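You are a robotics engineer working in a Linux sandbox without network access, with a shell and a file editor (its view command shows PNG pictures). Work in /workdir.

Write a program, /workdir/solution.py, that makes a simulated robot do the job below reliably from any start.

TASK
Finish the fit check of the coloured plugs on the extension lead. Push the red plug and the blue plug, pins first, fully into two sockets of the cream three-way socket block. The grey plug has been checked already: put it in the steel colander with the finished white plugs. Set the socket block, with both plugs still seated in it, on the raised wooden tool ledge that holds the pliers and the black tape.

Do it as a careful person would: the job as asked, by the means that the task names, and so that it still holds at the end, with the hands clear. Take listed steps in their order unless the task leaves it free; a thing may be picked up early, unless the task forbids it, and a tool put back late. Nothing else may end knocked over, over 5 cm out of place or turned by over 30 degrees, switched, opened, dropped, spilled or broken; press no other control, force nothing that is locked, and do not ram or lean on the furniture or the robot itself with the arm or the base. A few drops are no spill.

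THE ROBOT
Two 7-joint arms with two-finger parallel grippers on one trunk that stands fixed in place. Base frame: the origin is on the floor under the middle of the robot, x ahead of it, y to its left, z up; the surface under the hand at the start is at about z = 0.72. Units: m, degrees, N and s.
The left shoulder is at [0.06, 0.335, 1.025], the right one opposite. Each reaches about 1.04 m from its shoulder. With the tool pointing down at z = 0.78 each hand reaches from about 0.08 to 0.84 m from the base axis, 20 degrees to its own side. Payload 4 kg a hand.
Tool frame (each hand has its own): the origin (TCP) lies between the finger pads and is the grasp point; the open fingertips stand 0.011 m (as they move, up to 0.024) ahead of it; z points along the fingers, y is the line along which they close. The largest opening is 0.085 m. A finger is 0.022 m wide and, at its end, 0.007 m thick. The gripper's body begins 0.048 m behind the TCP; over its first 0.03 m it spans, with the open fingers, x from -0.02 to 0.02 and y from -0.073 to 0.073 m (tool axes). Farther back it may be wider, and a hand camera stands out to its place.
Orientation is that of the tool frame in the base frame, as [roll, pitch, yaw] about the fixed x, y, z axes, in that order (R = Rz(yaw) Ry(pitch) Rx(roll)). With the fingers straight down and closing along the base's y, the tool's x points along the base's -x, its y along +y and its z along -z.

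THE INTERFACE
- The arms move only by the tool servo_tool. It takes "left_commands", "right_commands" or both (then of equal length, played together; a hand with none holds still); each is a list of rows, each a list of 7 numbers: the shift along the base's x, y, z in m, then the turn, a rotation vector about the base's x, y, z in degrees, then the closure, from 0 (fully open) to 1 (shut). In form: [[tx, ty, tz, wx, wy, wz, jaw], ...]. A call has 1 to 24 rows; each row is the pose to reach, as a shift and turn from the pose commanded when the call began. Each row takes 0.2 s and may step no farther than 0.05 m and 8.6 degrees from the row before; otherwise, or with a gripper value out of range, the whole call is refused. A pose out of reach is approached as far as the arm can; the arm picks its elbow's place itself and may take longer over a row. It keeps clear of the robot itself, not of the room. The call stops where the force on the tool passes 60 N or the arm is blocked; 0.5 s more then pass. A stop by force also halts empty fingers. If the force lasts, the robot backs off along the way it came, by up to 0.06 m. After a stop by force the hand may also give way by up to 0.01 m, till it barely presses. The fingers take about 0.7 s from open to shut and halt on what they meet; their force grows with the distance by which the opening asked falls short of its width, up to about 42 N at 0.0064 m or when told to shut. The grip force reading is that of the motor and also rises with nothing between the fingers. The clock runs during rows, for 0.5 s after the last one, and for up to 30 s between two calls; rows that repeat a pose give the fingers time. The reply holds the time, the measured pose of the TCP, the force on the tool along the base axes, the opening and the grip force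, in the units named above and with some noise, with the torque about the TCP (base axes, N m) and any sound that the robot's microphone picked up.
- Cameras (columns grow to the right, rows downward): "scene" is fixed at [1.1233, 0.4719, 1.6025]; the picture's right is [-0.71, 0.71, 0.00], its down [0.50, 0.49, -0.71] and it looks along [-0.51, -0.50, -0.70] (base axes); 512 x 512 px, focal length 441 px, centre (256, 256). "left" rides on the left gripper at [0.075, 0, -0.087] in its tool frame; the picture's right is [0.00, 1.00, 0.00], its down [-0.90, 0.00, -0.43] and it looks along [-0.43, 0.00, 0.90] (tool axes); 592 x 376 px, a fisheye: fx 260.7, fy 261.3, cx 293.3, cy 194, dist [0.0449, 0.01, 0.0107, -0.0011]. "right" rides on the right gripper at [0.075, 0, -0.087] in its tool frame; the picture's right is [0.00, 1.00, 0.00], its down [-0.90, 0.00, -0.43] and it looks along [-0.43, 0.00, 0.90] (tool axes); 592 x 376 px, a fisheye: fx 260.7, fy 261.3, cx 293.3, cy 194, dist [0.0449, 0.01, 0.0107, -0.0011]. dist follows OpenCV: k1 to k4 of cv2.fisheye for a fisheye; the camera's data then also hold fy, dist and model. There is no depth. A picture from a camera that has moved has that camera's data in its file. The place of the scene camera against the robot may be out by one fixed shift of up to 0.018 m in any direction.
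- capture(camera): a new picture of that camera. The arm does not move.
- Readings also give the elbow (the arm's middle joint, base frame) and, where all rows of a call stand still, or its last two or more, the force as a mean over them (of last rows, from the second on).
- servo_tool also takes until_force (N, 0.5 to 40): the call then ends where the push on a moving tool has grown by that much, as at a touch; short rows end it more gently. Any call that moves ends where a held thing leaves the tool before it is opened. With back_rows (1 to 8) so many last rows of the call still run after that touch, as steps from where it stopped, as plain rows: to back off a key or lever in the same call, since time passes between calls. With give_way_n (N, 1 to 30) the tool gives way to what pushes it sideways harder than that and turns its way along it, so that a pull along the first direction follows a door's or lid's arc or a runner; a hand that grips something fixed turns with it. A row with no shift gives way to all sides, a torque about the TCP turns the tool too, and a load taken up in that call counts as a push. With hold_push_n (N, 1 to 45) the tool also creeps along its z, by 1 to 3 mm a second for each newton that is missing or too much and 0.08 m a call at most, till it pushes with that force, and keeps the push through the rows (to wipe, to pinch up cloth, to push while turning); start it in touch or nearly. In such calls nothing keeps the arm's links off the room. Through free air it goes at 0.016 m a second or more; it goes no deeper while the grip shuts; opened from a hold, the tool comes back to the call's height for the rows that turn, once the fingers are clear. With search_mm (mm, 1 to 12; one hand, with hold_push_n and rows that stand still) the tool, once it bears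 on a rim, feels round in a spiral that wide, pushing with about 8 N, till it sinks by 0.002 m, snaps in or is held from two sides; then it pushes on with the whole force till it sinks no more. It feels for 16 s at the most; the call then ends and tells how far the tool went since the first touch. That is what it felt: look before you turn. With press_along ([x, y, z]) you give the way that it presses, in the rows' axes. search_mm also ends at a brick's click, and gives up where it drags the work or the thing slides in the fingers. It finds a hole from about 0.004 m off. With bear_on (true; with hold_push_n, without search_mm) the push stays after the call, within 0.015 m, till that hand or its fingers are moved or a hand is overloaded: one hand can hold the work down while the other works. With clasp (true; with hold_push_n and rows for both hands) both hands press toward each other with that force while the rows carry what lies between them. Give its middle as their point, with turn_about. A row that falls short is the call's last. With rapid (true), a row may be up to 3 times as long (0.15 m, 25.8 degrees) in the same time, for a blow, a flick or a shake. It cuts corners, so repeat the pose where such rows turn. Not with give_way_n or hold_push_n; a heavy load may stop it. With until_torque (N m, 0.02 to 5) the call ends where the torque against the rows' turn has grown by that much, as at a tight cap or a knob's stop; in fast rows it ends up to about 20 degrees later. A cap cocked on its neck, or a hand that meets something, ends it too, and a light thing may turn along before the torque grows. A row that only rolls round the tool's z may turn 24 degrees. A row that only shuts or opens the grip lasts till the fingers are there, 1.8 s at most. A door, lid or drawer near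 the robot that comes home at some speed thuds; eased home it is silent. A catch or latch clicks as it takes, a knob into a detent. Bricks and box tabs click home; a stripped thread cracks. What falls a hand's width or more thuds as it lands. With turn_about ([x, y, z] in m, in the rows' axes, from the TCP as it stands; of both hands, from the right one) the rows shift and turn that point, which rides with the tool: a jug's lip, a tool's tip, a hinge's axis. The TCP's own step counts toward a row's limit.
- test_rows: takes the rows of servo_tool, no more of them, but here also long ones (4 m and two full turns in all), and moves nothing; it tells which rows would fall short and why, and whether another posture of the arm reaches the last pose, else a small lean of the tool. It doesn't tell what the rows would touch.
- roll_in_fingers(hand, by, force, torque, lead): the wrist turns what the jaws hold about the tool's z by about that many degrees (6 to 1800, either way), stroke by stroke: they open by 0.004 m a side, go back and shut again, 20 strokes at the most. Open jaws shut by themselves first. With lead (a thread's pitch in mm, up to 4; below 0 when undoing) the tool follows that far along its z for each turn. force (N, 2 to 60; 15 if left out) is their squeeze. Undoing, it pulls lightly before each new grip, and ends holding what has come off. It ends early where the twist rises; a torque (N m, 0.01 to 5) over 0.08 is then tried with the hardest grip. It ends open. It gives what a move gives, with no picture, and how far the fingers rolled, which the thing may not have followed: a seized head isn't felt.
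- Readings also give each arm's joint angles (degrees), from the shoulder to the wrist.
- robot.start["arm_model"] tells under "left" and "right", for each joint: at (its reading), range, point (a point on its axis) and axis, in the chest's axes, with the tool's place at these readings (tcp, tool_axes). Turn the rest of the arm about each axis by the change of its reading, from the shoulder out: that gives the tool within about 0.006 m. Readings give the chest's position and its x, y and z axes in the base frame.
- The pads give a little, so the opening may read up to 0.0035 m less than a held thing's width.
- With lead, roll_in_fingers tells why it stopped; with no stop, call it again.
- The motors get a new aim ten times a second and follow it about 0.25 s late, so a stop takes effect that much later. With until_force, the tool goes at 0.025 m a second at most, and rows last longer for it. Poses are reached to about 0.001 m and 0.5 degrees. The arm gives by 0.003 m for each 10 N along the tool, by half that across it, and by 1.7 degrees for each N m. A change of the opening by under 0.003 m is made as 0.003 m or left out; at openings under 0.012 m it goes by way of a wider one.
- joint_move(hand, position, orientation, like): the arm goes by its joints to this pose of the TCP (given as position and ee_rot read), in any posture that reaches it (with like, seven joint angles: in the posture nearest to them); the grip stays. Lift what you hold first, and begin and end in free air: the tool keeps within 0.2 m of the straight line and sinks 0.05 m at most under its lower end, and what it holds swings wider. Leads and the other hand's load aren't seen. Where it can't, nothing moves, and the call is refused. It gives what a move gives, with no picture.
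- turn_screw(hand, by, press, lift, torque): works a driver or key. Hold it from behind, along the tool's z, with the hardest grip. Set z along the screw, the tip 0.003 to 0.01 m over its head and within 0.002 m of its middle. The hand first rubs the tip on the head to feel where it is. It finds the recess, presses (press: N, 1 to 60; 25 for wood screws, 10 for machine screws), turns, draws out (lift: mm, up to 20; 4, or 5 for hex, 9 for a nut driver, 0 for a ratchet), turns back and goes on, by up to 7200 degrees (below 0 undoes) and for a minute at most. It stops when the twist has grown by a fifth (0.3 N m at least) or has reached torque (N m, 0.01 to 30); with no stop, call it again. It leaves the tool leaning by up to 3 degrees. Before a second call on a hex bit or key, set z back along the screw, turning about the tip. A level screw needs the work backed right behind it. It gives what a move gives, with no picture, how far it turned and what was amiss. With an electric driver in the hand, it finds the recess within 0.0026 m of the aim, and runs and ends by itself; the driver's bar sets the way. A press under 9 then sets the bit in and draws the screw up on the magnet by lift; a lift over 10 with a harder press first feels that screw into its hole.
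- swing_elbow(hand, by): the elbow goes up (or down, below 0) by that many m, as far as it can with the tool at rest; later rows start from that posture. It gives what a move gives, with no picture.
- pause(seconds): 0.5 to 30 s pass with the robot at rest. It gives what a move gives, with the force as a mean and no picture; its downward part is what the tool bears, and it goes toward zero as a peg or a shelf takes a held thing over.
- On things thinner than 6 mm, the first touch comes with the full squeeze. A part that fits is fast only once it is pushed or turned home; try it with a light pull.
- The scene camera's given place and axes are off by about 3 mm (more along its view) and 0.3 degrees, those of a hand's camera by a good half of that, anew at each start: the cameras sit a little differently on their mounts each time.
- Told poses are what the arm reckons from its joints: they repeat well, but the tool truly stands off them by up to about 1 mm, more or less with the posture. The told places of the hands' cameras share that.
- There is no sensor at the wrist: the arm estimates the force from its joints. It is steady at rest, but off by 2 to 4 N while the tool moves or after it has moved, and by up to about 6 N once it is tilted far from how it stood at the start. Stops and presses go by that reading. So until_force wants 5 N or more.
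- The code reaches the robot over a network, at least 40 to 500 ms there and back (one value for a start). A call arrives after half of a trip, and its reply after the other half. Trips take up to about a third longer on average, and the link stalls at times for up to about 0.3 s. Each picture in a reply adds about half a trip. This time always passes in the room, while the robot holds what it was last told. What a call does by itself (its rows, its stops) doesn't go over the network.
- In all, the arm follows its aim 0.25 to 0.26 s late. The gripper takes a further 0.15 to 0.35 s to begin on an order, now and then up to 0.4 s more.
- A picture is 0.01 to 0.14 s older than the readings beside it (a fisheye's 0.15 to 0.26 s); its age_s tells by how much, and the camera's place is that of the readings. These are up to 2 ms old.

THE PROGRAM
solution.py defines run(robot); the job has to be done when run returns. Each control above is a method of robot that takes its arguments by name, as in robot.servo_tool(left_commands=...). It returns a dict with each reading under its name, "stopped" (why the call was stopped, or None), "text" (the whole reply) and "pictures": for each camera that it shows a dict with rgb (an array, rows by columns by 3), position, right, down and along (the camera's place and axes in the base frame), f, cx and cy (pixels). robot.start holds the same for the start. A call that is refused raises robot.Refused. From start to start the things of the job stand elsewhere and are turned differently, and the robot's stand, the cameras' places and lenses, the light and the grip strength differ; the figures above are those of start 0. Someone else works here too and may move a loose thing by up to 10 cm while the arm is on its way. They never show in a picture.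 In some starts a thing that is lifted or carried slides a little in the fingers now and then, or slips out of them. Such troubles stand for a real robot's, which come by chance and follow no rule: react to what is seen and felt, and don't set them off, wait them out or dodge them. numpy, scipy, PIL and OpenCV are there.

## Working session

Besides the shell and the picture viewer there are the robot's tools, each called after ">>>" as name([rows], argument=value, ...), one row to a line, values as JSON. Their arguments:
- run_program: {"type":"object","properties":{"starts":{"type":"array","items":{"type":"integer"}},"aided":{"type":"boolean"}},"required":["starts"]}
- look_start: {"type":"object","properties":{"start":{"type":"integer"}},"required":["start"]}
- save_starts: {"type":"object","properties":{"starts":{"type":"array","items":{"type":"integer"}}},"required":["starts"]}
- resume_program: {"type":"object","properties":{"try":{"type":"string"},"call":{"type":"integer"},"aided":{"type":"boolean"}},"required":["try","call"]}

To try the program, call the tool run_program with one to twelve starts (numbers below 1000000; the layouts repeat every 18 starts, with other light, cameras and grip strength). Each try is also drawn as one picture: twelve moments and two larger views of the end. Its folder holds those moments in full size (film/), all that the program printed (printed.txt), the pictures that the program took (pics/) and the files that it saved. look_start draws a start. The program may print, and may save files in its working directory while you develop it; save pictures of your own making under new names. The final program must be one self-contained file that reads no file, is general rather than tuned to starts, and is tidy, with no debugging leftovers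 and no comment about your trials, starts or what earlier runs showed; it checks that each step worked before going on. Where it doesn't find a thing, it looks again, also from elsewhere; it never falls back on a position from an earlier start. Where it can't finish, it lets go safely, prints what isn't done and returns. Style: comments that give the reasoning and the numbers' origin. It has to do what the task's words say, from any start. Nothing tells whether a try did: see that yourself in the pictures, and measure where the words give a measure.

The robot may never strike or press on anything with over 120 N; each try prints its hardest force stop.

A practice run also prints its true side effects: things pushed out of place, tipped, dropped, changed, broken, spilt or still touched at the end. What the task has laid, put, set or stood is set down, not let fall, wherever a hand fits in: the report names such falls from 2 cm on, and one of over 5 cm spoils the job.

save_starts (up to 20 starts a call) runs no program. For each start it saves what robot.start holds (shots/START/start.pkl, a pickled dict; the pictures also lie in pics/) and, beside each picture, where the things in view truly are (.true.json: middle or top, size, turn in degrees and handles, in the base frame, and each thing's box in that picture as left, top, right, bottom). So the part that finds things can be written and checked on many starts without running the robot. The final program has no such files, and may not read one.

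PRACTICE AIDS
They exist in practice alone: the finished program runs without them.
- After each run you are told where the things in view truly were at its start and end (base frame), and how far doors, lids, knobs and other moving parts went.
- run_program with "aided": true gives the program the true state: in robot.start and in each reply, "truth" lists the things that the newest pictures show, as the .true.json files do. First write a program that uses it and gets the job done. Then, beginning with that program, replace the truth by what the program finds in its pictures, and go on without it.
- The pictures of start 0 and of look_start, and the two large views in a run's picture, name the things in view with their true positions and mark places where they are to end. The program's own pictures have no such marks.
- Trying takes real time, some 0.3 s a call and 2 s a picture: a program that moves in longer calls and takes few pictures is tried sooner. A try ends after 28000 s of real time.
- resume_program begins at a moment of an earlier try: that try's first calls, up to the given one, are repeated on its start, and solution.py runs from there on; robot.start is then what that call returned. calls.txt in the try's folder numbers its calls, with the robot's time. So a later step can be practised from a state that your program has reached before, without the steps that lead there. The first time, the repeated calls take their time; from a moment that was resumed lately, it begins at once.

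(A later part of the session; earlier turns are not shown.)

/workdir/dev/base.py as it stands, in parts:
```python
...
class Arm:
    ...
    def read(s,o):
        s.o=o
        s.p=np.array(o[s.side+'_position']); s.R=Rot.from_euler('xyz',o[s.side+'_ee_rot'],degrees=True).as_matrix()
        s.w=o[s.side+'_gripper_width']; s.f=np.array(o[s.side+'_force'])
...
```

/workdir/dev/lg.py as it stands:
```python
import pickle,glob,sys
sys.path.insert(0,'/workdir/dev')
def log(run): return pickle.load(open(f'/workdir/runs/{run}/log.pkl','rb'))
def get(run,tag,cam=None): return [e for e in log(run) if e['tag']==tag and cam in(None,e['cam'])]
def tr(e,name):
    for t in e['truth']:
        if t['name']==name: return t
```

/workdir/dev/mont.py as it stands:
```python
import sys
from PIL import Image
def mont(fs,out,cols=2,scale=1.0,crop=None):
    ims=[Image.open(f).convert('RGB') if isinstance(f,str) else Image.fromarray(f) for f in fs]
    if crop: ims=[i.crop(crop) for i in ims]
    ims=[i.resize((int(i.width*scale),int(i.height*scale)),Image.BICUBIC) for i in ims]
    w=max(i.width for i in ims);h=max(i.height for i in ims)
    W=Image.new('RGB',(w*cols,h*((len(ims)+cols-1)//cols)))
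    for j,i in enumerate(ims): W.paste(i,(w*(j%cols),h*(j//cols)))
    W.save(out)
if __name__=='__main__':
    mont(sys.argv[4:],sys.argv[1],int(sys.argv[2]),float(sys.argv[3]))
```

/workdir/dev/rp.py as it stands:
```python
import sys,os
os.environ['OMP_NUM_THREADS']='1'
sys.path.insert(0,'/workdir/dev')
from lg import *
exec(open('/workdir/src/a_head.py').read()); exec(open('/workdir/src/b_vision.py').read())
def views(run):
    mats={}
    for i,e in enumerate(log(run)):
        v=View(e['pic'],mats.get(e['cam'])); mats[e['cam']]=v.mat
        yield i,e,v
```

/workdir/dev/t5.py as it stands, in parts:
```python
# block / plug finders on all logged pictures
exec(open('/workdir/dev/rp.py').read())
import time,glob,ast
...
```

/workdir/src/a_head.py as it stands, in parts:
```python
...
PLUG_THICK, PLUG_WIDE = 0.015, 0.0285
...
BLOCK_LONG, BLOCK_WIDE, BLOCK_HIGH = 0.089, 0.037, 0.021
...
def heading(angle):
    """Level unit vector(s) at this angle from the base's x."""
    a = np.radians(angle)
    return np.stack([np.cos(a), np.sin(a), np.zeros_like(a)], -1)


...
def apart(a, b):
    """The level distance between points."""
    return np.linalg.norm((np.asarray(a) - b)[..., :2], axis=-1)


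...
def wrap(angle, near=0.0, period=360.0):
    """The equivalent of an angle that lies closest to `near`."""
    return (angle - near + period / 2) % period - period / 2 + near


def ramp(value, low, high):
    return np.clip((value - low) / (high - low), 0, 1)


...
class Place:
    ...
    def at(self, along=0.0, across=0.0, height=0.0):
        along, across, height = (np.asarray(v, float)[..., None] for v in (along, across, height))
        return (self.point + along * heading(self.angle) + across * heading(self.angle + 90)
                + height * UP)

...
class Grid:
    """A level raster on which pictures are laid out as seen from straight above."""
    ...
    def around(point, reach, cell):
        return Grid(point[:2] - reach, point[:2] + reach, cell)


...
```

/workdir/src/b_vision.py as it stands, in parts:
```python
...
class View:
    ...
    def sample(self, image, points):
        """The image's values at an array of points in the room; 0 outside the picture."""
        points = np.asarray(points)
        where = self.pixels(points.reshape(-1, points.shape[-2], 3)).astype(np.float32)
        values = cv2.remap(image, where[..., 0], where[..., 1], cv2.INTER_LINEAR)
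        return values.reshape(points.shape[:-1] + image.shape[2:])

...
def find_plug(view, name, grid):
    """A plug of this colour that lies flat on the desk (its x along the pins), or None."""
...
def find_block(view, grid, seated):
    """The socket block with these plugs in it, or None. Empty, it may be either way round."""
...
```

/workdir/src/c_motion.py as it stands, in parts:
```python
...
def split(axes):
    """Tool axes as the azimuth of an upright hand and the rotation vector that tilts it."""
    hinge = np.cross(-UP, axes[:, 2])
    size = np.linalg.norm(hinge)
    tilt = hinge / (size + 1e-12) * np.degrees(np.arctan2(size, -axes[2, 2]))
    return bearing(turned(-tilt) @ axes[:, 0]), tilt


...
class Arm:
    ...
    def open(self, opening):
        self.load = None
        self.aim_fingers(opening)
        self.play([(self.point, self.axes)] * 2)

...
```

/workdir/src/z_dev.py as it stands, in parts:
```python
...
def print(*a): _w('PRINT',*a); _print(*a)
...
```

```bash
cd /workdir && sed -n 28,36p runs/011_start48/calls.txt | cut -c1-250; cp solution.py /tmp/sol_keep.py; cat > solution.py <<'E'
import numpy as np
def run(robot):
    def show(tag,o):
        print(tag,o['right_position'],o['right_force'],o['right_gripper_width'],[l for l in o['text'].split('\n') if 'heard' in l or 'stop' in l or 'left the' in l])
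    def truth():
        for t in robot.capture(camera='scene')['truth']:
            if t['name'][:3] in('red','thr'): print('   ',t['name'],t['centre'],t['yaw'],t['tilt'])
    show('start',robot.start); truth()
    for k in range(3):
        o=robot.servo_tool(right_commands=[[0,0,0.002*i,0,0,0,1] for i in range(1,6)]); show('up',o); truth()
    o=robot.servo_tool(right_commands=[[0,0,-0.002*i,0,0,0,1] for i in range(1,24)],until_force=28); show('down',o); truth()
    o=robot.pause(seconds=3); show('pause',o)
E
```

```text
28 60.8 s servo_tool
29 63.2 s servo_tool
30 63.3 s capture
31 64.3 s servo_tool
32 65.7 s servo_tool
33 68.5 s servo_tool
34 70.9 s servo_tool
35 72.5 s servo_tool
36 73.6 s servo_tool
```

>>> resume_program(try="011_start48", call=34, aided=true)

```text
start 48: the program ran to its end; ended at 86 s after 10 calls; force stops 0; side effects: spare is still touched; picture: runs/012_start48/film.png
truly, at the start (base frame, m): red plug middle [0.5, 0.075, 0.727], turned -90.0 degrees; three-way socket block middle [0.469, -0.117, 0.73], turned 127.0 degrees; blue plug middle [0.5, -0.025, 0.727], turned -90.0 degrees; grey plug middle [0.55, -0.25, 0.727], turned -90.0 degrees; steel colander middle [0.775, -0.144, 0.763], turned -117.0 degrees; tool ledge top [0.6, 0.325, 0.805], turned -90.0 degrees; pliers handle middle [0.597, 0.294, 0.81], turned to 0.0 degrees (shut 0.0, open 36.0); steel pliers middle [0.602, 0.282, 0.809], turned -90.0 degrees; insulating tape roll middle [0.664, 0.321, 0.814], turned -70.0 degrees; black screwdriver middle [0.616, 0.37, 0.814], turned 95.0 degrees; glass cup middle [0.716, 0.289, 0.839], turned -90.0 degrees; green plug middle [0.53, -0.4, 0.727], turned -90.0 degrees; plug cover middle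 [0.683, 0.12, 0.731], turned 48.0 degrees; extension cord middle [0.465, 0.137, 0.674]; lead plug middle [0.683, 0.12, 0.724], turned 48.0 degrees; white plug middle [0.737, 0.12, 0.761], turned 172.0 degrees
truly, at the end (base frame, m): red plug middle [0.446, -0.134, 0.751], turned 127.0 degrees; three-way socket block middle [0.469, -0.117, 0.73], turned 127.0 degrees; blue plug middle [0.5, -0.025, 0.727], turned -90.0 degrees; grey plug middle [0.55, -0.25, 0.727], turned -90.0 degrees; steel colander middle [0.775, -0.144, 0.763], turned -117.0 degrees; tool ledge top [0.6, 0.325, 0.805], turned -90.0 degrees; pliers handle middle [0.597, 0.294, 0.81], turned to 0.0 degrees (shut 0.0, open 36.0); steel pliers middle [0.602, 0.282, 0.809], turned -90.0 degrees; insulating tape roll middle [0.664, 0.321, 0.814], turned -70.0 degrees; black screwdriver middle [0.616, 0.37, 0.814], turned 95.0 degrees; white plug middle [0.722, -0.121, 0.74], turned 161.0 degrees; glass cup middle [0.716, 0.289, 0.839], turned -90.0 degrees; green plug middle [0.53, -0.4, 0.727], turned -90.0 degrees; white plug middle [0.728, -0.159, 0.733], turned -151.0 degrees; extension cord middle [0.465, 0.136, 0.674]; white plug middle [0.747, -0.2, 0.737], turned 85.0 degrees
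truly, parts that move: pliers handle turns from 0 (shut) to 36 (open) degrees: 0 at the start, 0 to 0 on the way, 0 at the end; right box flap turns from 0 (shut) to 212 (open) degrees: 212 at the start, 212 to 212 on the way, 212 at the end
start [0.4466, -0.1344, 0.7722] [-2.1, -0.4, 3.6] 0.0148 ["stopped in row 8 (right hand): the force on the tool changed by as much as was asked; the commanded pose now lies on the row's line, as far along as the tool got"]
    red plug [0.446, -0.134, 0.751] 128.0 1
    three-way socket block [0.469, -0.117, 0.73] 127.0 0
up [0.4469, -0.1338, 0.7821] [0.2, -0.1, -0.4] 0.0148 []
    red plug [0.446, -0.133, 0.761] 127.0 1
    three-way socket block [0.469, -0.117, 0.73] 127.0 0
up [0.4466, -0.134, 0.7917] [-0.2, -0.7, 0.3] 0.0148 []
    red plug [0.446, -0.134, 0.771] 127.0 1
    three-way socket block [0.469, -0.117, 0.73] 127.0 0
up [0.4468, -0.1345, 0.802] [1.0, -0.7, 0.1] 0.0148 []
    red plug [0.446, -0.134, 0.781] 127.0 1
    three-way socket block [0.469, -0.117, 0.73] 127.0 0
down [0.447, -0.1343, 0.7725] [-2.3, -0.4, 3.4] 0.0148 ["stopped in row 23 (right hand): the force on the tool changed by as much as was asked; the commanded pose now lies on the row's line, as far along as the tool got"]
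    red plug [0.446, -0.134, 0.751] 127.0 1
    three-way socket block [0.469, -0.117, 0.73] 127.0 0
pause [0.447, -0.1344, 0.7724] [-1.0, -0.5, 3.7] 0.0148 []
```

>>> resume_program(try="011_start47", call=36, aided=true)

```text
start 47: the program ran to its end; ended at 84 s after 10 calls; force stops 0; side effects: spare is still touched; picture: runs/013_start47/film.png
truly, at the start (base frame, m): red plug middle [0.55, 0.075, 0.727], turned -90.0 degrees; three-way socket block middle [0.496, -0.104, 0.73], turned 51.0 degrees; blue plug middle [0.55, -0.025, 0.727], turned -90.0 degrees; grey plug middle [0.6, -0.25, 0.727], turned -90.0 degrees; steel colander middle [0.825, -0.144, 0.763], turned -117.0 degrees; tool ledge top [0.65, 0.325, 0.805], turned -90.0 degrees; green plug middle [0.58, -0.4, 0.727], turned -90.0 degrees; pliers handle middle [0.647, 0.294, 0.81], turned to 0.0 degrees (shut 0.0, open 36.0); steel pliers middle [0.652, 0.282, 0.809], turned -90.0 degrees; extension cord middle [0.518, 0.1, 0.689]; black screwdriver middle [0.666, 0.37, 0.814], turned 95.0 degrees; insulating tape roll middle [0.714, 0.321, 0.814], turned -70.0 degrees; glass cup middle [0.766, 0.289, 0.839], turned -90.0 degrees; orange tester screwdriver middle [0.71, -0.434, 0.726], turned 0.0 degrees; white plug middle [0.772, -0.121, 0.74], turned 161.0 degrees
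truly, at the end (base frame, m): red plug middle [0.519, -0.122, 0.751], turned -128.0 degrees; three-way socket block middle [0.496, -0.105, 0.731], turned 52.0 degrees; blue plug middle [0.55, -0.025, 0.727], turned -90.0 degrees; grey plug middle [0.6, -0.25, 0.727], turned -90.0 degrees; steel colander middle [0.825, -0.144, 0.763], turned -117.0 degrees; tool ledge top [0.65, 0.325, 0.805], turned -90.0 degrees; extension cord middle [0.519, 0.1, 0.689]; pliers handle middle [0.647, 0.294, 0.81], turned to 0.0 degrees (shut 0.0, open 36.0); steel pliers middle [0.652, 0.282, 0.809], turned -90.0 degrees; white plug middle [0.772, -0.121, 0.74], turned 161.0 degrees; white plug middle [0.778, -0.159, 0.733], turned -151.0 degrees; white plug middle [0.797, -0.2, 0.737], turned 85.0 degrees; black screwdriver middle [0.666, 0.37, 0.814], turned 95.0 degrees; green plug middle [0.58, -0.4, 0.727], turned -90.0 degrees; insulating tape roll middle [0.714, 0.321, 0.814], turned -70.0 degrees; white plug middle [0.815, -0.093, 0.734], turned 137.0 degrees
truly, parts that move: pliers handle turns from 0 (shut) to 36 (open) degrees: 0 at the start, 0 to 0 on the way, 0 at the end; right box flap turns from 0 (shut) to 212 (open) degrees: 212 at the start, 212 to 212 on the way, 212 at the end
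start [0.5189, -0.1218, 0.7731] [-2.5, -0.9, 3.2] 0.0148 ['heard: snap', "stopped in row 16 (right hand): the force on the tool changed by as much as was asked; the commanded pose now lies on the row's line, as far along as the tool got"]
    red plug [0.519, -0.122, 0.751] -128.0 1
    three-way socket block [0.497, -0.104, 0.731] 52.0 0
up [0.5183, -0.1226, 0.7819] [-0.8, -0.4, -1.2] 0.0148 []
    red plug [0.518, -0.122, 0.76] -128.0 1
    three-way socket block [0.496, -0.105, 0.74] 52.0 1
up [0.5185, -0.1223, 0.7924] [-3.0, -1.5, -1.5] 0.0148 []
    red plug [0.518, -0.122, 0.771] -128.0 1
    three-way socket block [0.496, -0.105, 0.75] 52.0 1
up [0.5184, -0.1226, 0.8019] [-2.4, -0.6, -1.6] 0.0148 []
    red plug [0.518, -0.122, 0.78] -128.0 1
    three-way socket block [0.496, -0.105, 0.76] 52.0 1
down [0.5188, -0.1219, 0.7726] [-2.9, -2.5, 1.8] 0.0148 ["stopped in row 23 (right hand): the force on the tool changed by as much as was asked; the commanded pose now lies on the row's line, as far along as the tool got"]
    red plug [0.518, -0.122, 0.751] -128.0 1
    three-way socket block [0.496, -0.105, 0.731] 52.0 0
pause [0.5189, -0.1218, 0.7727] [-1.7, -2.0, 0.4] 0.0148 []
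```

```bash
cd /workdir && cp /tmp/sol_keep.py solution.py; python3 - <<'E'
exec(open('dev/rp.py').read())
import re,glob
for run in sorted(r.split('/')[-2] for r in glob.glob('runs/01[01]*/log.pkl')):
    L=log(run); txt=open(f'runs/{run}/log.txt').read().split('\n')
    for i,l in enumerate(txt):
        if 'lower<insert' in l:
            snap='snap' in l or 'snap' in txt[i-1]
            nxt=next((int(m.group(1)) for k in txt[i:] for m in [re.match(r'\d+ PIC (\d+)',k)] if m),None)
            e=L[nxt]; b=tr(e,'three-way socket block'); pos=np.array(eval(re.search(r'\[.*?\]',l).group(0)))
            p=min((t for t in e['truth'] if t['name'] in('red plug','blue plug')),key=lambda t:apart(t['centre'],pos))
            d=np.subtract(p['centre'],b['centre']); 
            print(run,p['name'],'snap' if snap else '----','dyaw',wrap(p['yaw']-b['yaw']),'tilt',p['tilt'],'blk y',round(d@heading(b['yaw']+90)*1000,1),'x',round(d@heading(b['yaw'])*1000,1),'z',round(d[2]*1000,1))
E
grep -l "snap" runs/00[5-8]*/printed.txt | head -20
```

```text
runs/005_start3/printed.txt
runs/007_start1/printed.txtTraceback (most recent call last):
  File "<stdin>", line 9, in <module>
TypeError: list indices must be integers or slices, not NoneType
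```

```bash
cd /workdir && cat > dev/snap.py <<'E'
exec(open('/workdir/dev/rp.py').read())
import re,glob
for run in sorted(r.split('/')[-2] for r in glob.glob(f'/workdir/runs/{sys.argv[1]}*/log.pkl')):
    L=log(run); txt=open(f'/workdir/runs/{run}/log.txt').read().split('\n')
    for i,l in enumerate(txt):
        if 'lower<insert' in l:
            snap='snap' in l or 'snap' in txt[i-1]
            nxt=next((int(m.group(1)) for k in txt[i:] for m in [re.match(r'\d+ PIC (\d+)',k)] if m),None)
            if nxt is None: continue
            e=L[nxt]; b=tr(e,'three-way socket block'); pos=np.array(eval(re.search(r'\[.*?\]',l).group(0)))
            p=min((t for t in e['truth'] if t['name'] in('red plug','blue plug')),key=lambda t:apart(t['centre'],pos))
            d=np.subtract(p['centre'],b['centre']); 
            print(run,p['name'].ljust(9),'snap' if snap else '----','dyaw',wrap(p['yaw']-b['yaw']),'tilt',p['tilt'],'blk y',round(d@heading(b['yaw']+90)*1000,1),'x',round(d@heading(b['yaw'])*1000,1),'z',round(d[2]*1000,1),'byaw',b['yaw'])
E
python3 dev/snap.py 011;  grep -B1 -A3 "snap" runs/005_start3/printed.txt runs/007_start1/printed.txt | cut -c1-260 | head -30
```

```text
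011_start36 red plug  snap dyaw -180.0 tilt 0 blk y -27.3 x 0.4 z 21.0 byaw 23.0
011_start36 blue plug ---- dyaw -180.0 tilt 5 blk y 27.4 x 1.9 z 24.0 byaw 23.0
011_start38 red plug  ---- dyaw 1.0 tilt 0 blk y 28.2 x -0.5 z 21.0 byaw -85.0
011_start38 blue plug ---- dyaw -179.0 tilt 0 blk y -28.1 x 0.0 z 21.0 byaw -86.0
011_start44 red plug  ---- dyaw 0.0 tilt 0 blk y 27.8 x -0.4 z 21.0 byaw 149.0
011_start44 blue plug ---- dyaw 1.0 tilt 0 blk y -27.8 x -0.1 z 21.0 byaw 150.0
011_start46 red plug  snap dyaw 0.0 tilt 0 blk y -28.0 x -1.0 z 21.0 byaw 180.0
011_start46 blue plug snap dyaw 0.0 tilt 0 blk y 28.0 x -0.5 z 21.0 byaw -179.0
011_start47 red plug  snap dyaw -180.0 tilt 0 blk y -27.8 x 0.1 z 21.0 byaw 52.0
011_start47 blue plug snap dyaw -180.0 tilt 0 blk y 28.4 x 0.1 z 21.0 byaw 51.0
011_start48 red plug  ---- dyaw 0.0 tilt 0 blk y 28.6 x 0.3 z 21.0 byaw 127.0
011_start48 blue plug ---- dyaw 0.0 tilt 0 blk y -28.6 x -0.3 z 21.0 byaw 127.0
011_start51 red plug  ---- dyaw 0.0 tilt 0 blk y 28.0 x 0.5 z 21.0 byaw -177.0
011_start51 blue plug ---- dyaw 1.0 tilt 0 blk y -28.1 x 0.0 z 21.0 byaw -176.0
011_start52 red plug  snap dyaw -180.0 tilt 0 blk y -28.6 x 1.2 z 21.0 byaw 34.0
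011_start52 blue plug snap dyaw -180.0 tilt 0 blk y 28.3 x 1.0 z 21.0 byaw 34.0
runs/005_start3/printed.txt-(0, 0, -4) e [ 0.7 -0.3] depth 0.0 end [ 0.3 -0.6] [-1.1 -0.1 -0.1] True
runs/005_start3/printed.txt:snap a right [('red p', [0.592, -0.139, 0.771], -13.0, 1), ('three', [0.586, -0.165, 0.73], -7.0, 0)]
runs/005_start3/printed.txt-search right t 134.1 p [ 0.5859 -0.1372  0.7702] rot [179.7, 0.5, -8.4] f [ 0.2 -0.8  1.5] w 0.0152 30.8 q [28.1, 51.6, 14.9, 80.7, -15.2, 50.2, -17.2] ['the right tool went since the first touch: [-0.0083, -0.0014, -0.017]', 'stopp
runs/005_start3/printed.txt:snap b right [('red p', [0.587, -0.137, 0.751], -8.0, 0), ('three', [0.583, -0.165, 0.73], -8.0, 0)]
runs/005_start3/printed.txt-push right t 136.9 p [ 0.5878 -0.1368  0.7695] rot [179.9, 0.2, -8.5] f [-7.9 -3.4 28.1] w 0.0148 30.7 q [28.0, 51.8, 14.7, 80.6, -15.2, 49.8, -17.2] []
runs/005_start3/printed.txt:snap b right [('red p', [0.589, -0.136, 0.751], -8.0, 0), ('three', [0.585, -0.164, 0.73], -8.0, 0)]
runs/005_start3/printed.txt-pull right t 141.2 p [ 0.5881 -0.1368  0.7698] rot [179.9, 0.2, -8.4] f [ 0.9 -0.1  2.4] w 0.0148 30.5 q [28.0, 51.7, 14.7, 80.7, -15.2, 49.8, -17.2] []
runs/005_start3/printed.txt:snap b right [('red p', [0.589, -0.136, 0.751], -8.0, 0), ('three', [0.585, -0.164, 0.73], -8.0, 0)]
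--
runs/007_start1/printed.txt-red
runs/007_start1/printed.txt:  snap hover red plug [0.5, 0.025, 0.727] -90.0 90 in tool [ 0.1 -0.3 67.1] 
runs/007_start1/printed.txt:  snap at red plug [0.5, 0.025, 0.727] -90.0 90 in tool [ 0.8 -0.7 22.2] 
runs/007_start1/printed.txt-  closed left 19.3 [0.5008 0.0255 0.7494] e [0.8 0.5 0.4] f [0.2 1.7 2.4] w 0.0284 q [22, 53, -22, 87, 25, 45, 126]
runs/007_start1/printed.txt:  snap lifted red plug [0.499, 0.025, 0.777] -91.0 91 in tool [ 1.1 -0.2 22.4] 
runs/007_start1/printed.txt-  ho left 23.4 [ 0.5127 -0.0618  0.8519] e [0.3 0.6 0.8] f [-0.6  1.  -1. ] w 0.0284 q [56, 42, 25, 125, 25, -42, 153]
runs/007_start1/printed.txt:  snap ho red plug [0.525, -0.074, 0.837] -135.0 38 in tool [ 1.2  0.  22.8] 
runs/007_start1/printed.txt:  snap pre red plug [0.524, -0.075, 0.837] -136.0 38 in tool [-1.2 -0.2 78.1] 
runs/007_start1/printed.txt-  took right 29.5 [ 0.5324 -0.082   0.8512] e [ 0.4 -0.  -0.5] f [ 4.1 -0.1  3.4] w 0.0149 q [0, 58, -23, 65, -13, 78, 34]
runs/007_start1/printed.txt:  snap held red plug [0.524, -0.074, 0.837] -136.0 38 in tool [-0.3  0.  18.3] 
runs/007_start1/printed.txt:  snap over red plug [0.477, -0.161, 0.813] -154.0 1 in tool [-0.4 -0.  18.3] 
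runs/007_start1/printed.txt:  snap near red plug [0.477, -0.161, 0.772] -154.0 1 in tool [-0.6  0.7 17.8] 
runs/007_start1/printed.txt-  depth 16.7
runs/007_start1/printed.txt-  push right 44.3 [ 0.4776 -0.1601  0.7692] e [ 0.5  0.3 13.6] f [-4.4 -1.3 29.7] w 0.0149 q [20, 42, -3, 105, 3, 34, 1]
runs/007_start1/printed.txt:  snap seated red plug [0.477, -0.161, 0.751] -154.0 0 in tool [-0.3  0.7 74.3] 
runs/007_start1/printed.txt-blue
runs/007_start1/printed.txt:  snap hover blue plug [0.5, -0.075, 0.727] -90.0 90 in tool [ 0.5 -0.1 68.2] 
runs/007_start1/printed.txt:  snap at blue plug [0.5, -0.075, 0.727] -90.0 90 in tool [ 0.8 -0.2 21.8] 
runs/007_start1/printed.txt-  closed left 59.2 [ 0.5007 -0.0748  0.7488] e [ 0.7  0.2 -0.2] f [0.1 1.1 0.4] w 0.0284 q [25, 63, -37, 71, 39, 58, 113]
runs/007_start1/printed.txt:  snap lifted blue plug [0.499, -0.075, 0.778] -90.0 90 in tool [ 1.  -0.2 21.3] 
runs/007_start1/printed.txt-  ho left 63.8 [ 0.513  -0.0626  0.8522] e [ 0.6 -0.2  1.1] f [ 0.9 -0.5 -0.1] w 0.0284 q [67, 47, 42, 125, 33, -48, 137]
```

```bash
cd /workdir && cat > solution.py <<'E'
import numpy as np
def run(robot):
    def show(tag,o):
        print(tag,o['right_position'][2],o['right_force'],[l for l in o['text'].split('\n') if 'heard' in l or 'stop' in l or 'left the' in l])
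    show('start',robot.start)
    for k in range(22):
        o=robot.servo_tool(right_commands=[[0,0,-0.0008,0,0,0,1]]*3); show('down',o)
        if o['right_force'][2]>30: break
E
python3 - <<'E'
exec(open('dev/rp.py').read())
from mont import mont
ims=[]
for run,idx,name in (('011_start36',1,'block'),('011_start36',12,'blue'),('011_start38',1,'block'),('011_start38',18,'blue'),('011_start38',7,'red'),('011_start47',12,'grey'),('011_start47',3,'red'),('011_start44',7,'blue')):
    for i,e,v in views(run):
        if i<idx: continue
        t=tr(e,'three-way socket block' if name=='block' else name+' plug'); g=Grid.around(np.array(t['centre']),0.06,0.003)
        p=find_block(v,g,[]) if name=='block' else find_plug(v,name,g)
        a,c=np.meshgrid(np.arange(-.05,.05,.00025),np.arange(-.03,.03,.00025))
        P=p.at(a,c,BLOCK_HIGH if name=='block' else PLUG_THICK)
        rgb=v.sample(e['pic']['rgb'],P); col=v.sample(v.colour,P)
        red,blue,light=np.moveaxis(col,2,0); light=light-4.4
        m=(1-ramp(np.hypot(red-.15,blue+.07),.2,.35))*(1-ramp(light,.1,.35))
        ims+=[rgb,np.dstack([np.uint8(m*255)]*3)]
        break
mont(ims,'pics/m.png',4,1.0)
E
```

```text
(no output)
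```

View /workdir/pics/m.png

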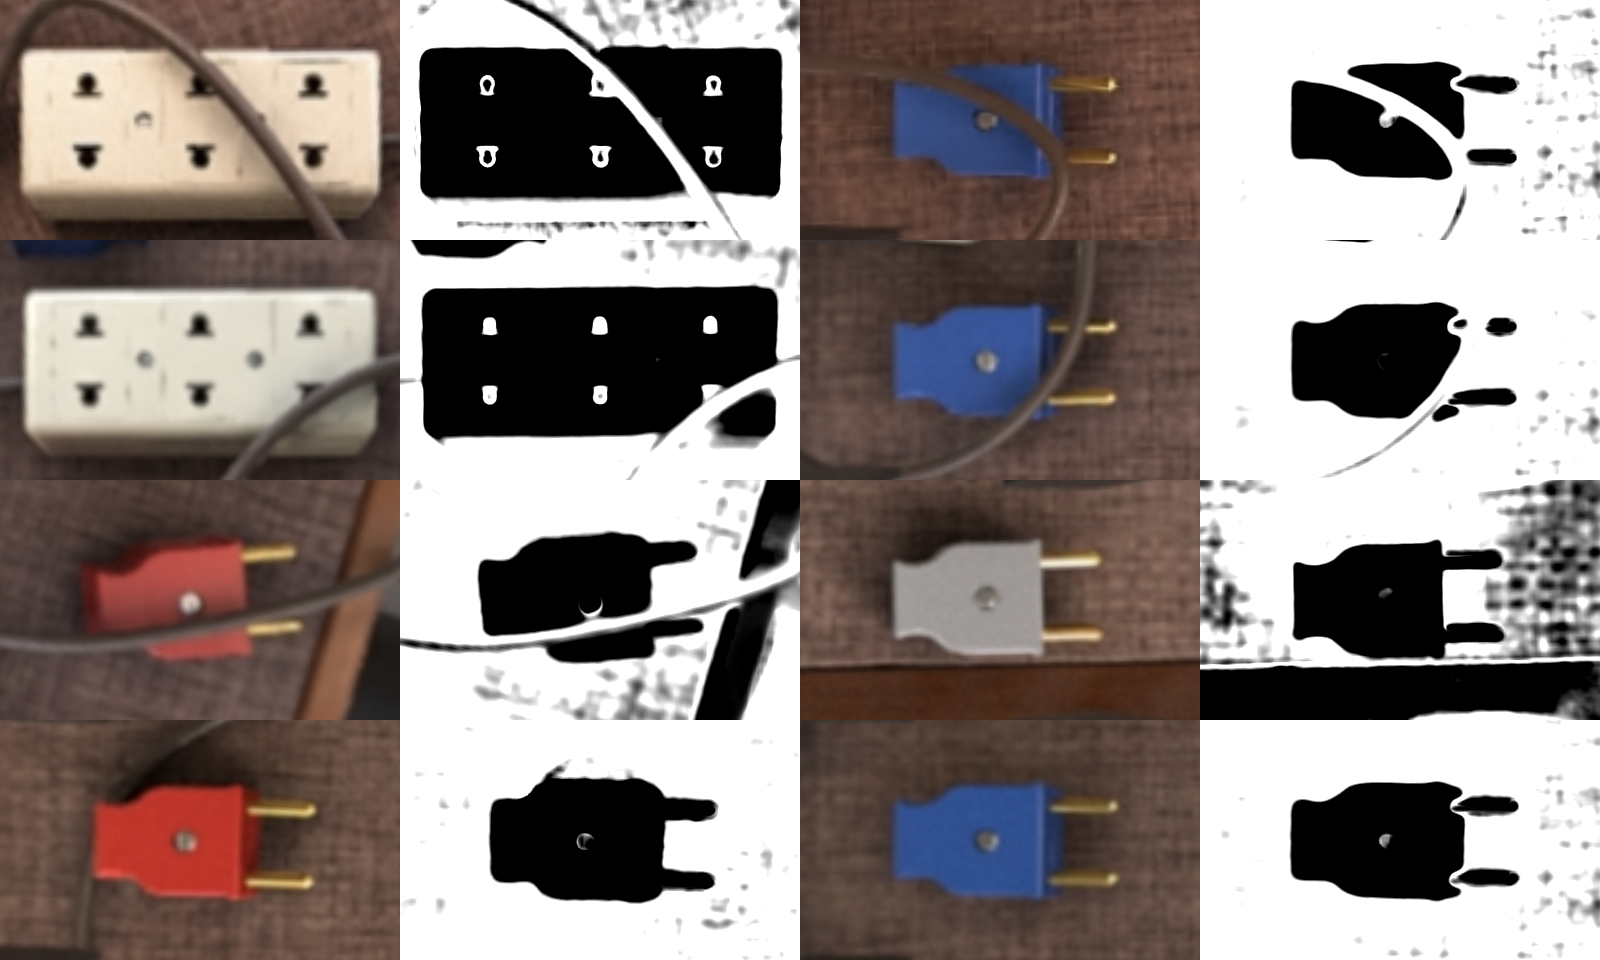

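>>> resume_program(try="011_start47", call=35)

```text
start 47: the program ran to its end; ended at 92 s after 22 calls; force stops 0; side effects: spare is still touched; picture: runs/014_start47/film.png
truly, at the start (base frame, m): red plug middle [0.55, 0.075, 0.727], turned -90.0 degrees; three-way socket block middle [0.496, -0.104, 0.73], turned 51.0 degrees; blue plug middle [0.55, -0.025, 0.727], turned -90.0 degrees; grey plug middle [0.6, -0.25, 0.727], turned -90.0 degrees; steel colander middle [0.825, -0.144, 0.763], turned -117.0 degrees; tool ledge top [0.65, 0.325, 0.805], turned -90.0 degrees; green plug middle [0.58, -0.4, 0.727], turned -90.0 degrees; pliers handle middle [0.647, 0.294, 0.81], turned to 0.0 degrees (shut 0.0, open 36.0); steel pliers middle [0.652, 0.282, 0.809], turned -90.0 degrees; extension cord middle [0.518, 0.1, 0.689]; black screwdriver middle [0.666, 0.37, 0.814], turned 95.0 degrees; insulating tape roll middle [0.714, 0.321, 0.814], turned -70.0 degrees; glass cup middle [0.766, 0.289, 0.839], turned -90.0 degrees; orange tester screwdriver middle [0.71, -0.434, 0.726], turned 0.0 degrees; white plug middle [0.772, -0.121, 0.74], turned 161.0 degrees
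truly, at the end (base frame, m): red plug middle [0.52, -0.121, 0.751], turned -128.0 degrees; three-way socket block middle [0.498, -0.104, 0.73], turned 52.0 degrees; blue plug middle [0.55, -0.025, 0.727], turned -90.0 degrees; grey plug middle [0.6, -0.25, 0.727], turned -90.0 degrees; steel colander middle [0.825, -0.144, 0.763], turned -117.0 degrees; tool ledge top [0.65, 0.325, 0.805], turned -90.0 degrees; extension cord middle [0.519, 0.101, 0.689]; pliers handle middle [0.647, 0.294, 0.81], turned to 0.0 degrees (shut 0.0, open 36.0); steel pliers middle [0.652, 0.282, 0.809], turned -90.0 degrees; white plug middle [0.772, -0.121, 0.74], turned 161.0 degrees; white plug middle [0.778, -0.159, 0.733], turned -151.0 degrees; white plug middle [0.797, -0.2, 0.737], turned 85.0 degrees; black screwdriver middle [0.666, 0.37, 0.814], turned 95.0 degrees; green plug middle [0.58, -0.4, 0.727], turned -90.0 degrees; insulating tape roll middle [0.714, 0.321, 0.814], turned -70.0 degrees; white plug middle [0.815, -0.093, 0.734], turned 137.0 degrees
truly, parts that move: pliers handle turns from 0 (shut) to 36 (open) degrees: 0 at the start, 0 to 0 on the way, 0 at the end; right box flap turns from 0 (shut) to 212 (open) degrees: 212 at the start, 212 to 212 on the way, 212 at the end
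start 0.7847 [-1.1, -0.6, 2.5] ["stopped in row 7 (right hand): the force on the tool changed by as much as was asked; the commanded pose now lies on the row's line, as far along as the tool got"]
down 0.7848 [-1.6, -0.9, 4.6] []
down 0.7848 [-1.6, -0.9, 4.5] []
down 0.7847 [-1.1, -0.3, 5.8] []
down 0.7837 [-2.2, -1.2, 7.4] []
down 0.7835 [-1.5, -0.3, 7.3] []
down 0.7809 [-2.1, -0.6, 3.7] []
down 0.7798 [-2.0, -0.5, 4.0] []
down 0.7792 [-2.3, -0.8, 5.0] []
down 0.779 [-2.5, -0.8, 5.7] []
down 0.7786 [-2.2, -0.4, 6.6] []
down 0.7785 [-3.2, -1.4, 7.6] []
down 0.7782 [-3.0, -1.0, 8.5] []
down 0.7782 [-3.2, -1.1, 9.2] []
down 0.778 [-3.5, -1.2, 10.5] []
down 0.7779 [-3.5, -1.3, 10.8] []
down 0.7776 [-3.9, -1.4, 12.3] []
down 0.777 [-4.2, -1.8, 14.1] []
down 0.777 [-4.1, -1.6, 13.9] []
down 0.7766 [-4.8, -2.0, 15.8] []
down 0.7766 [-4.6, -1.9, 15.7] []
down 0.7727 [-2.6, -2.3, 11.1] ['heard: snap']
down 0.7726 [-3.5, -1.9, 12.4] []
```

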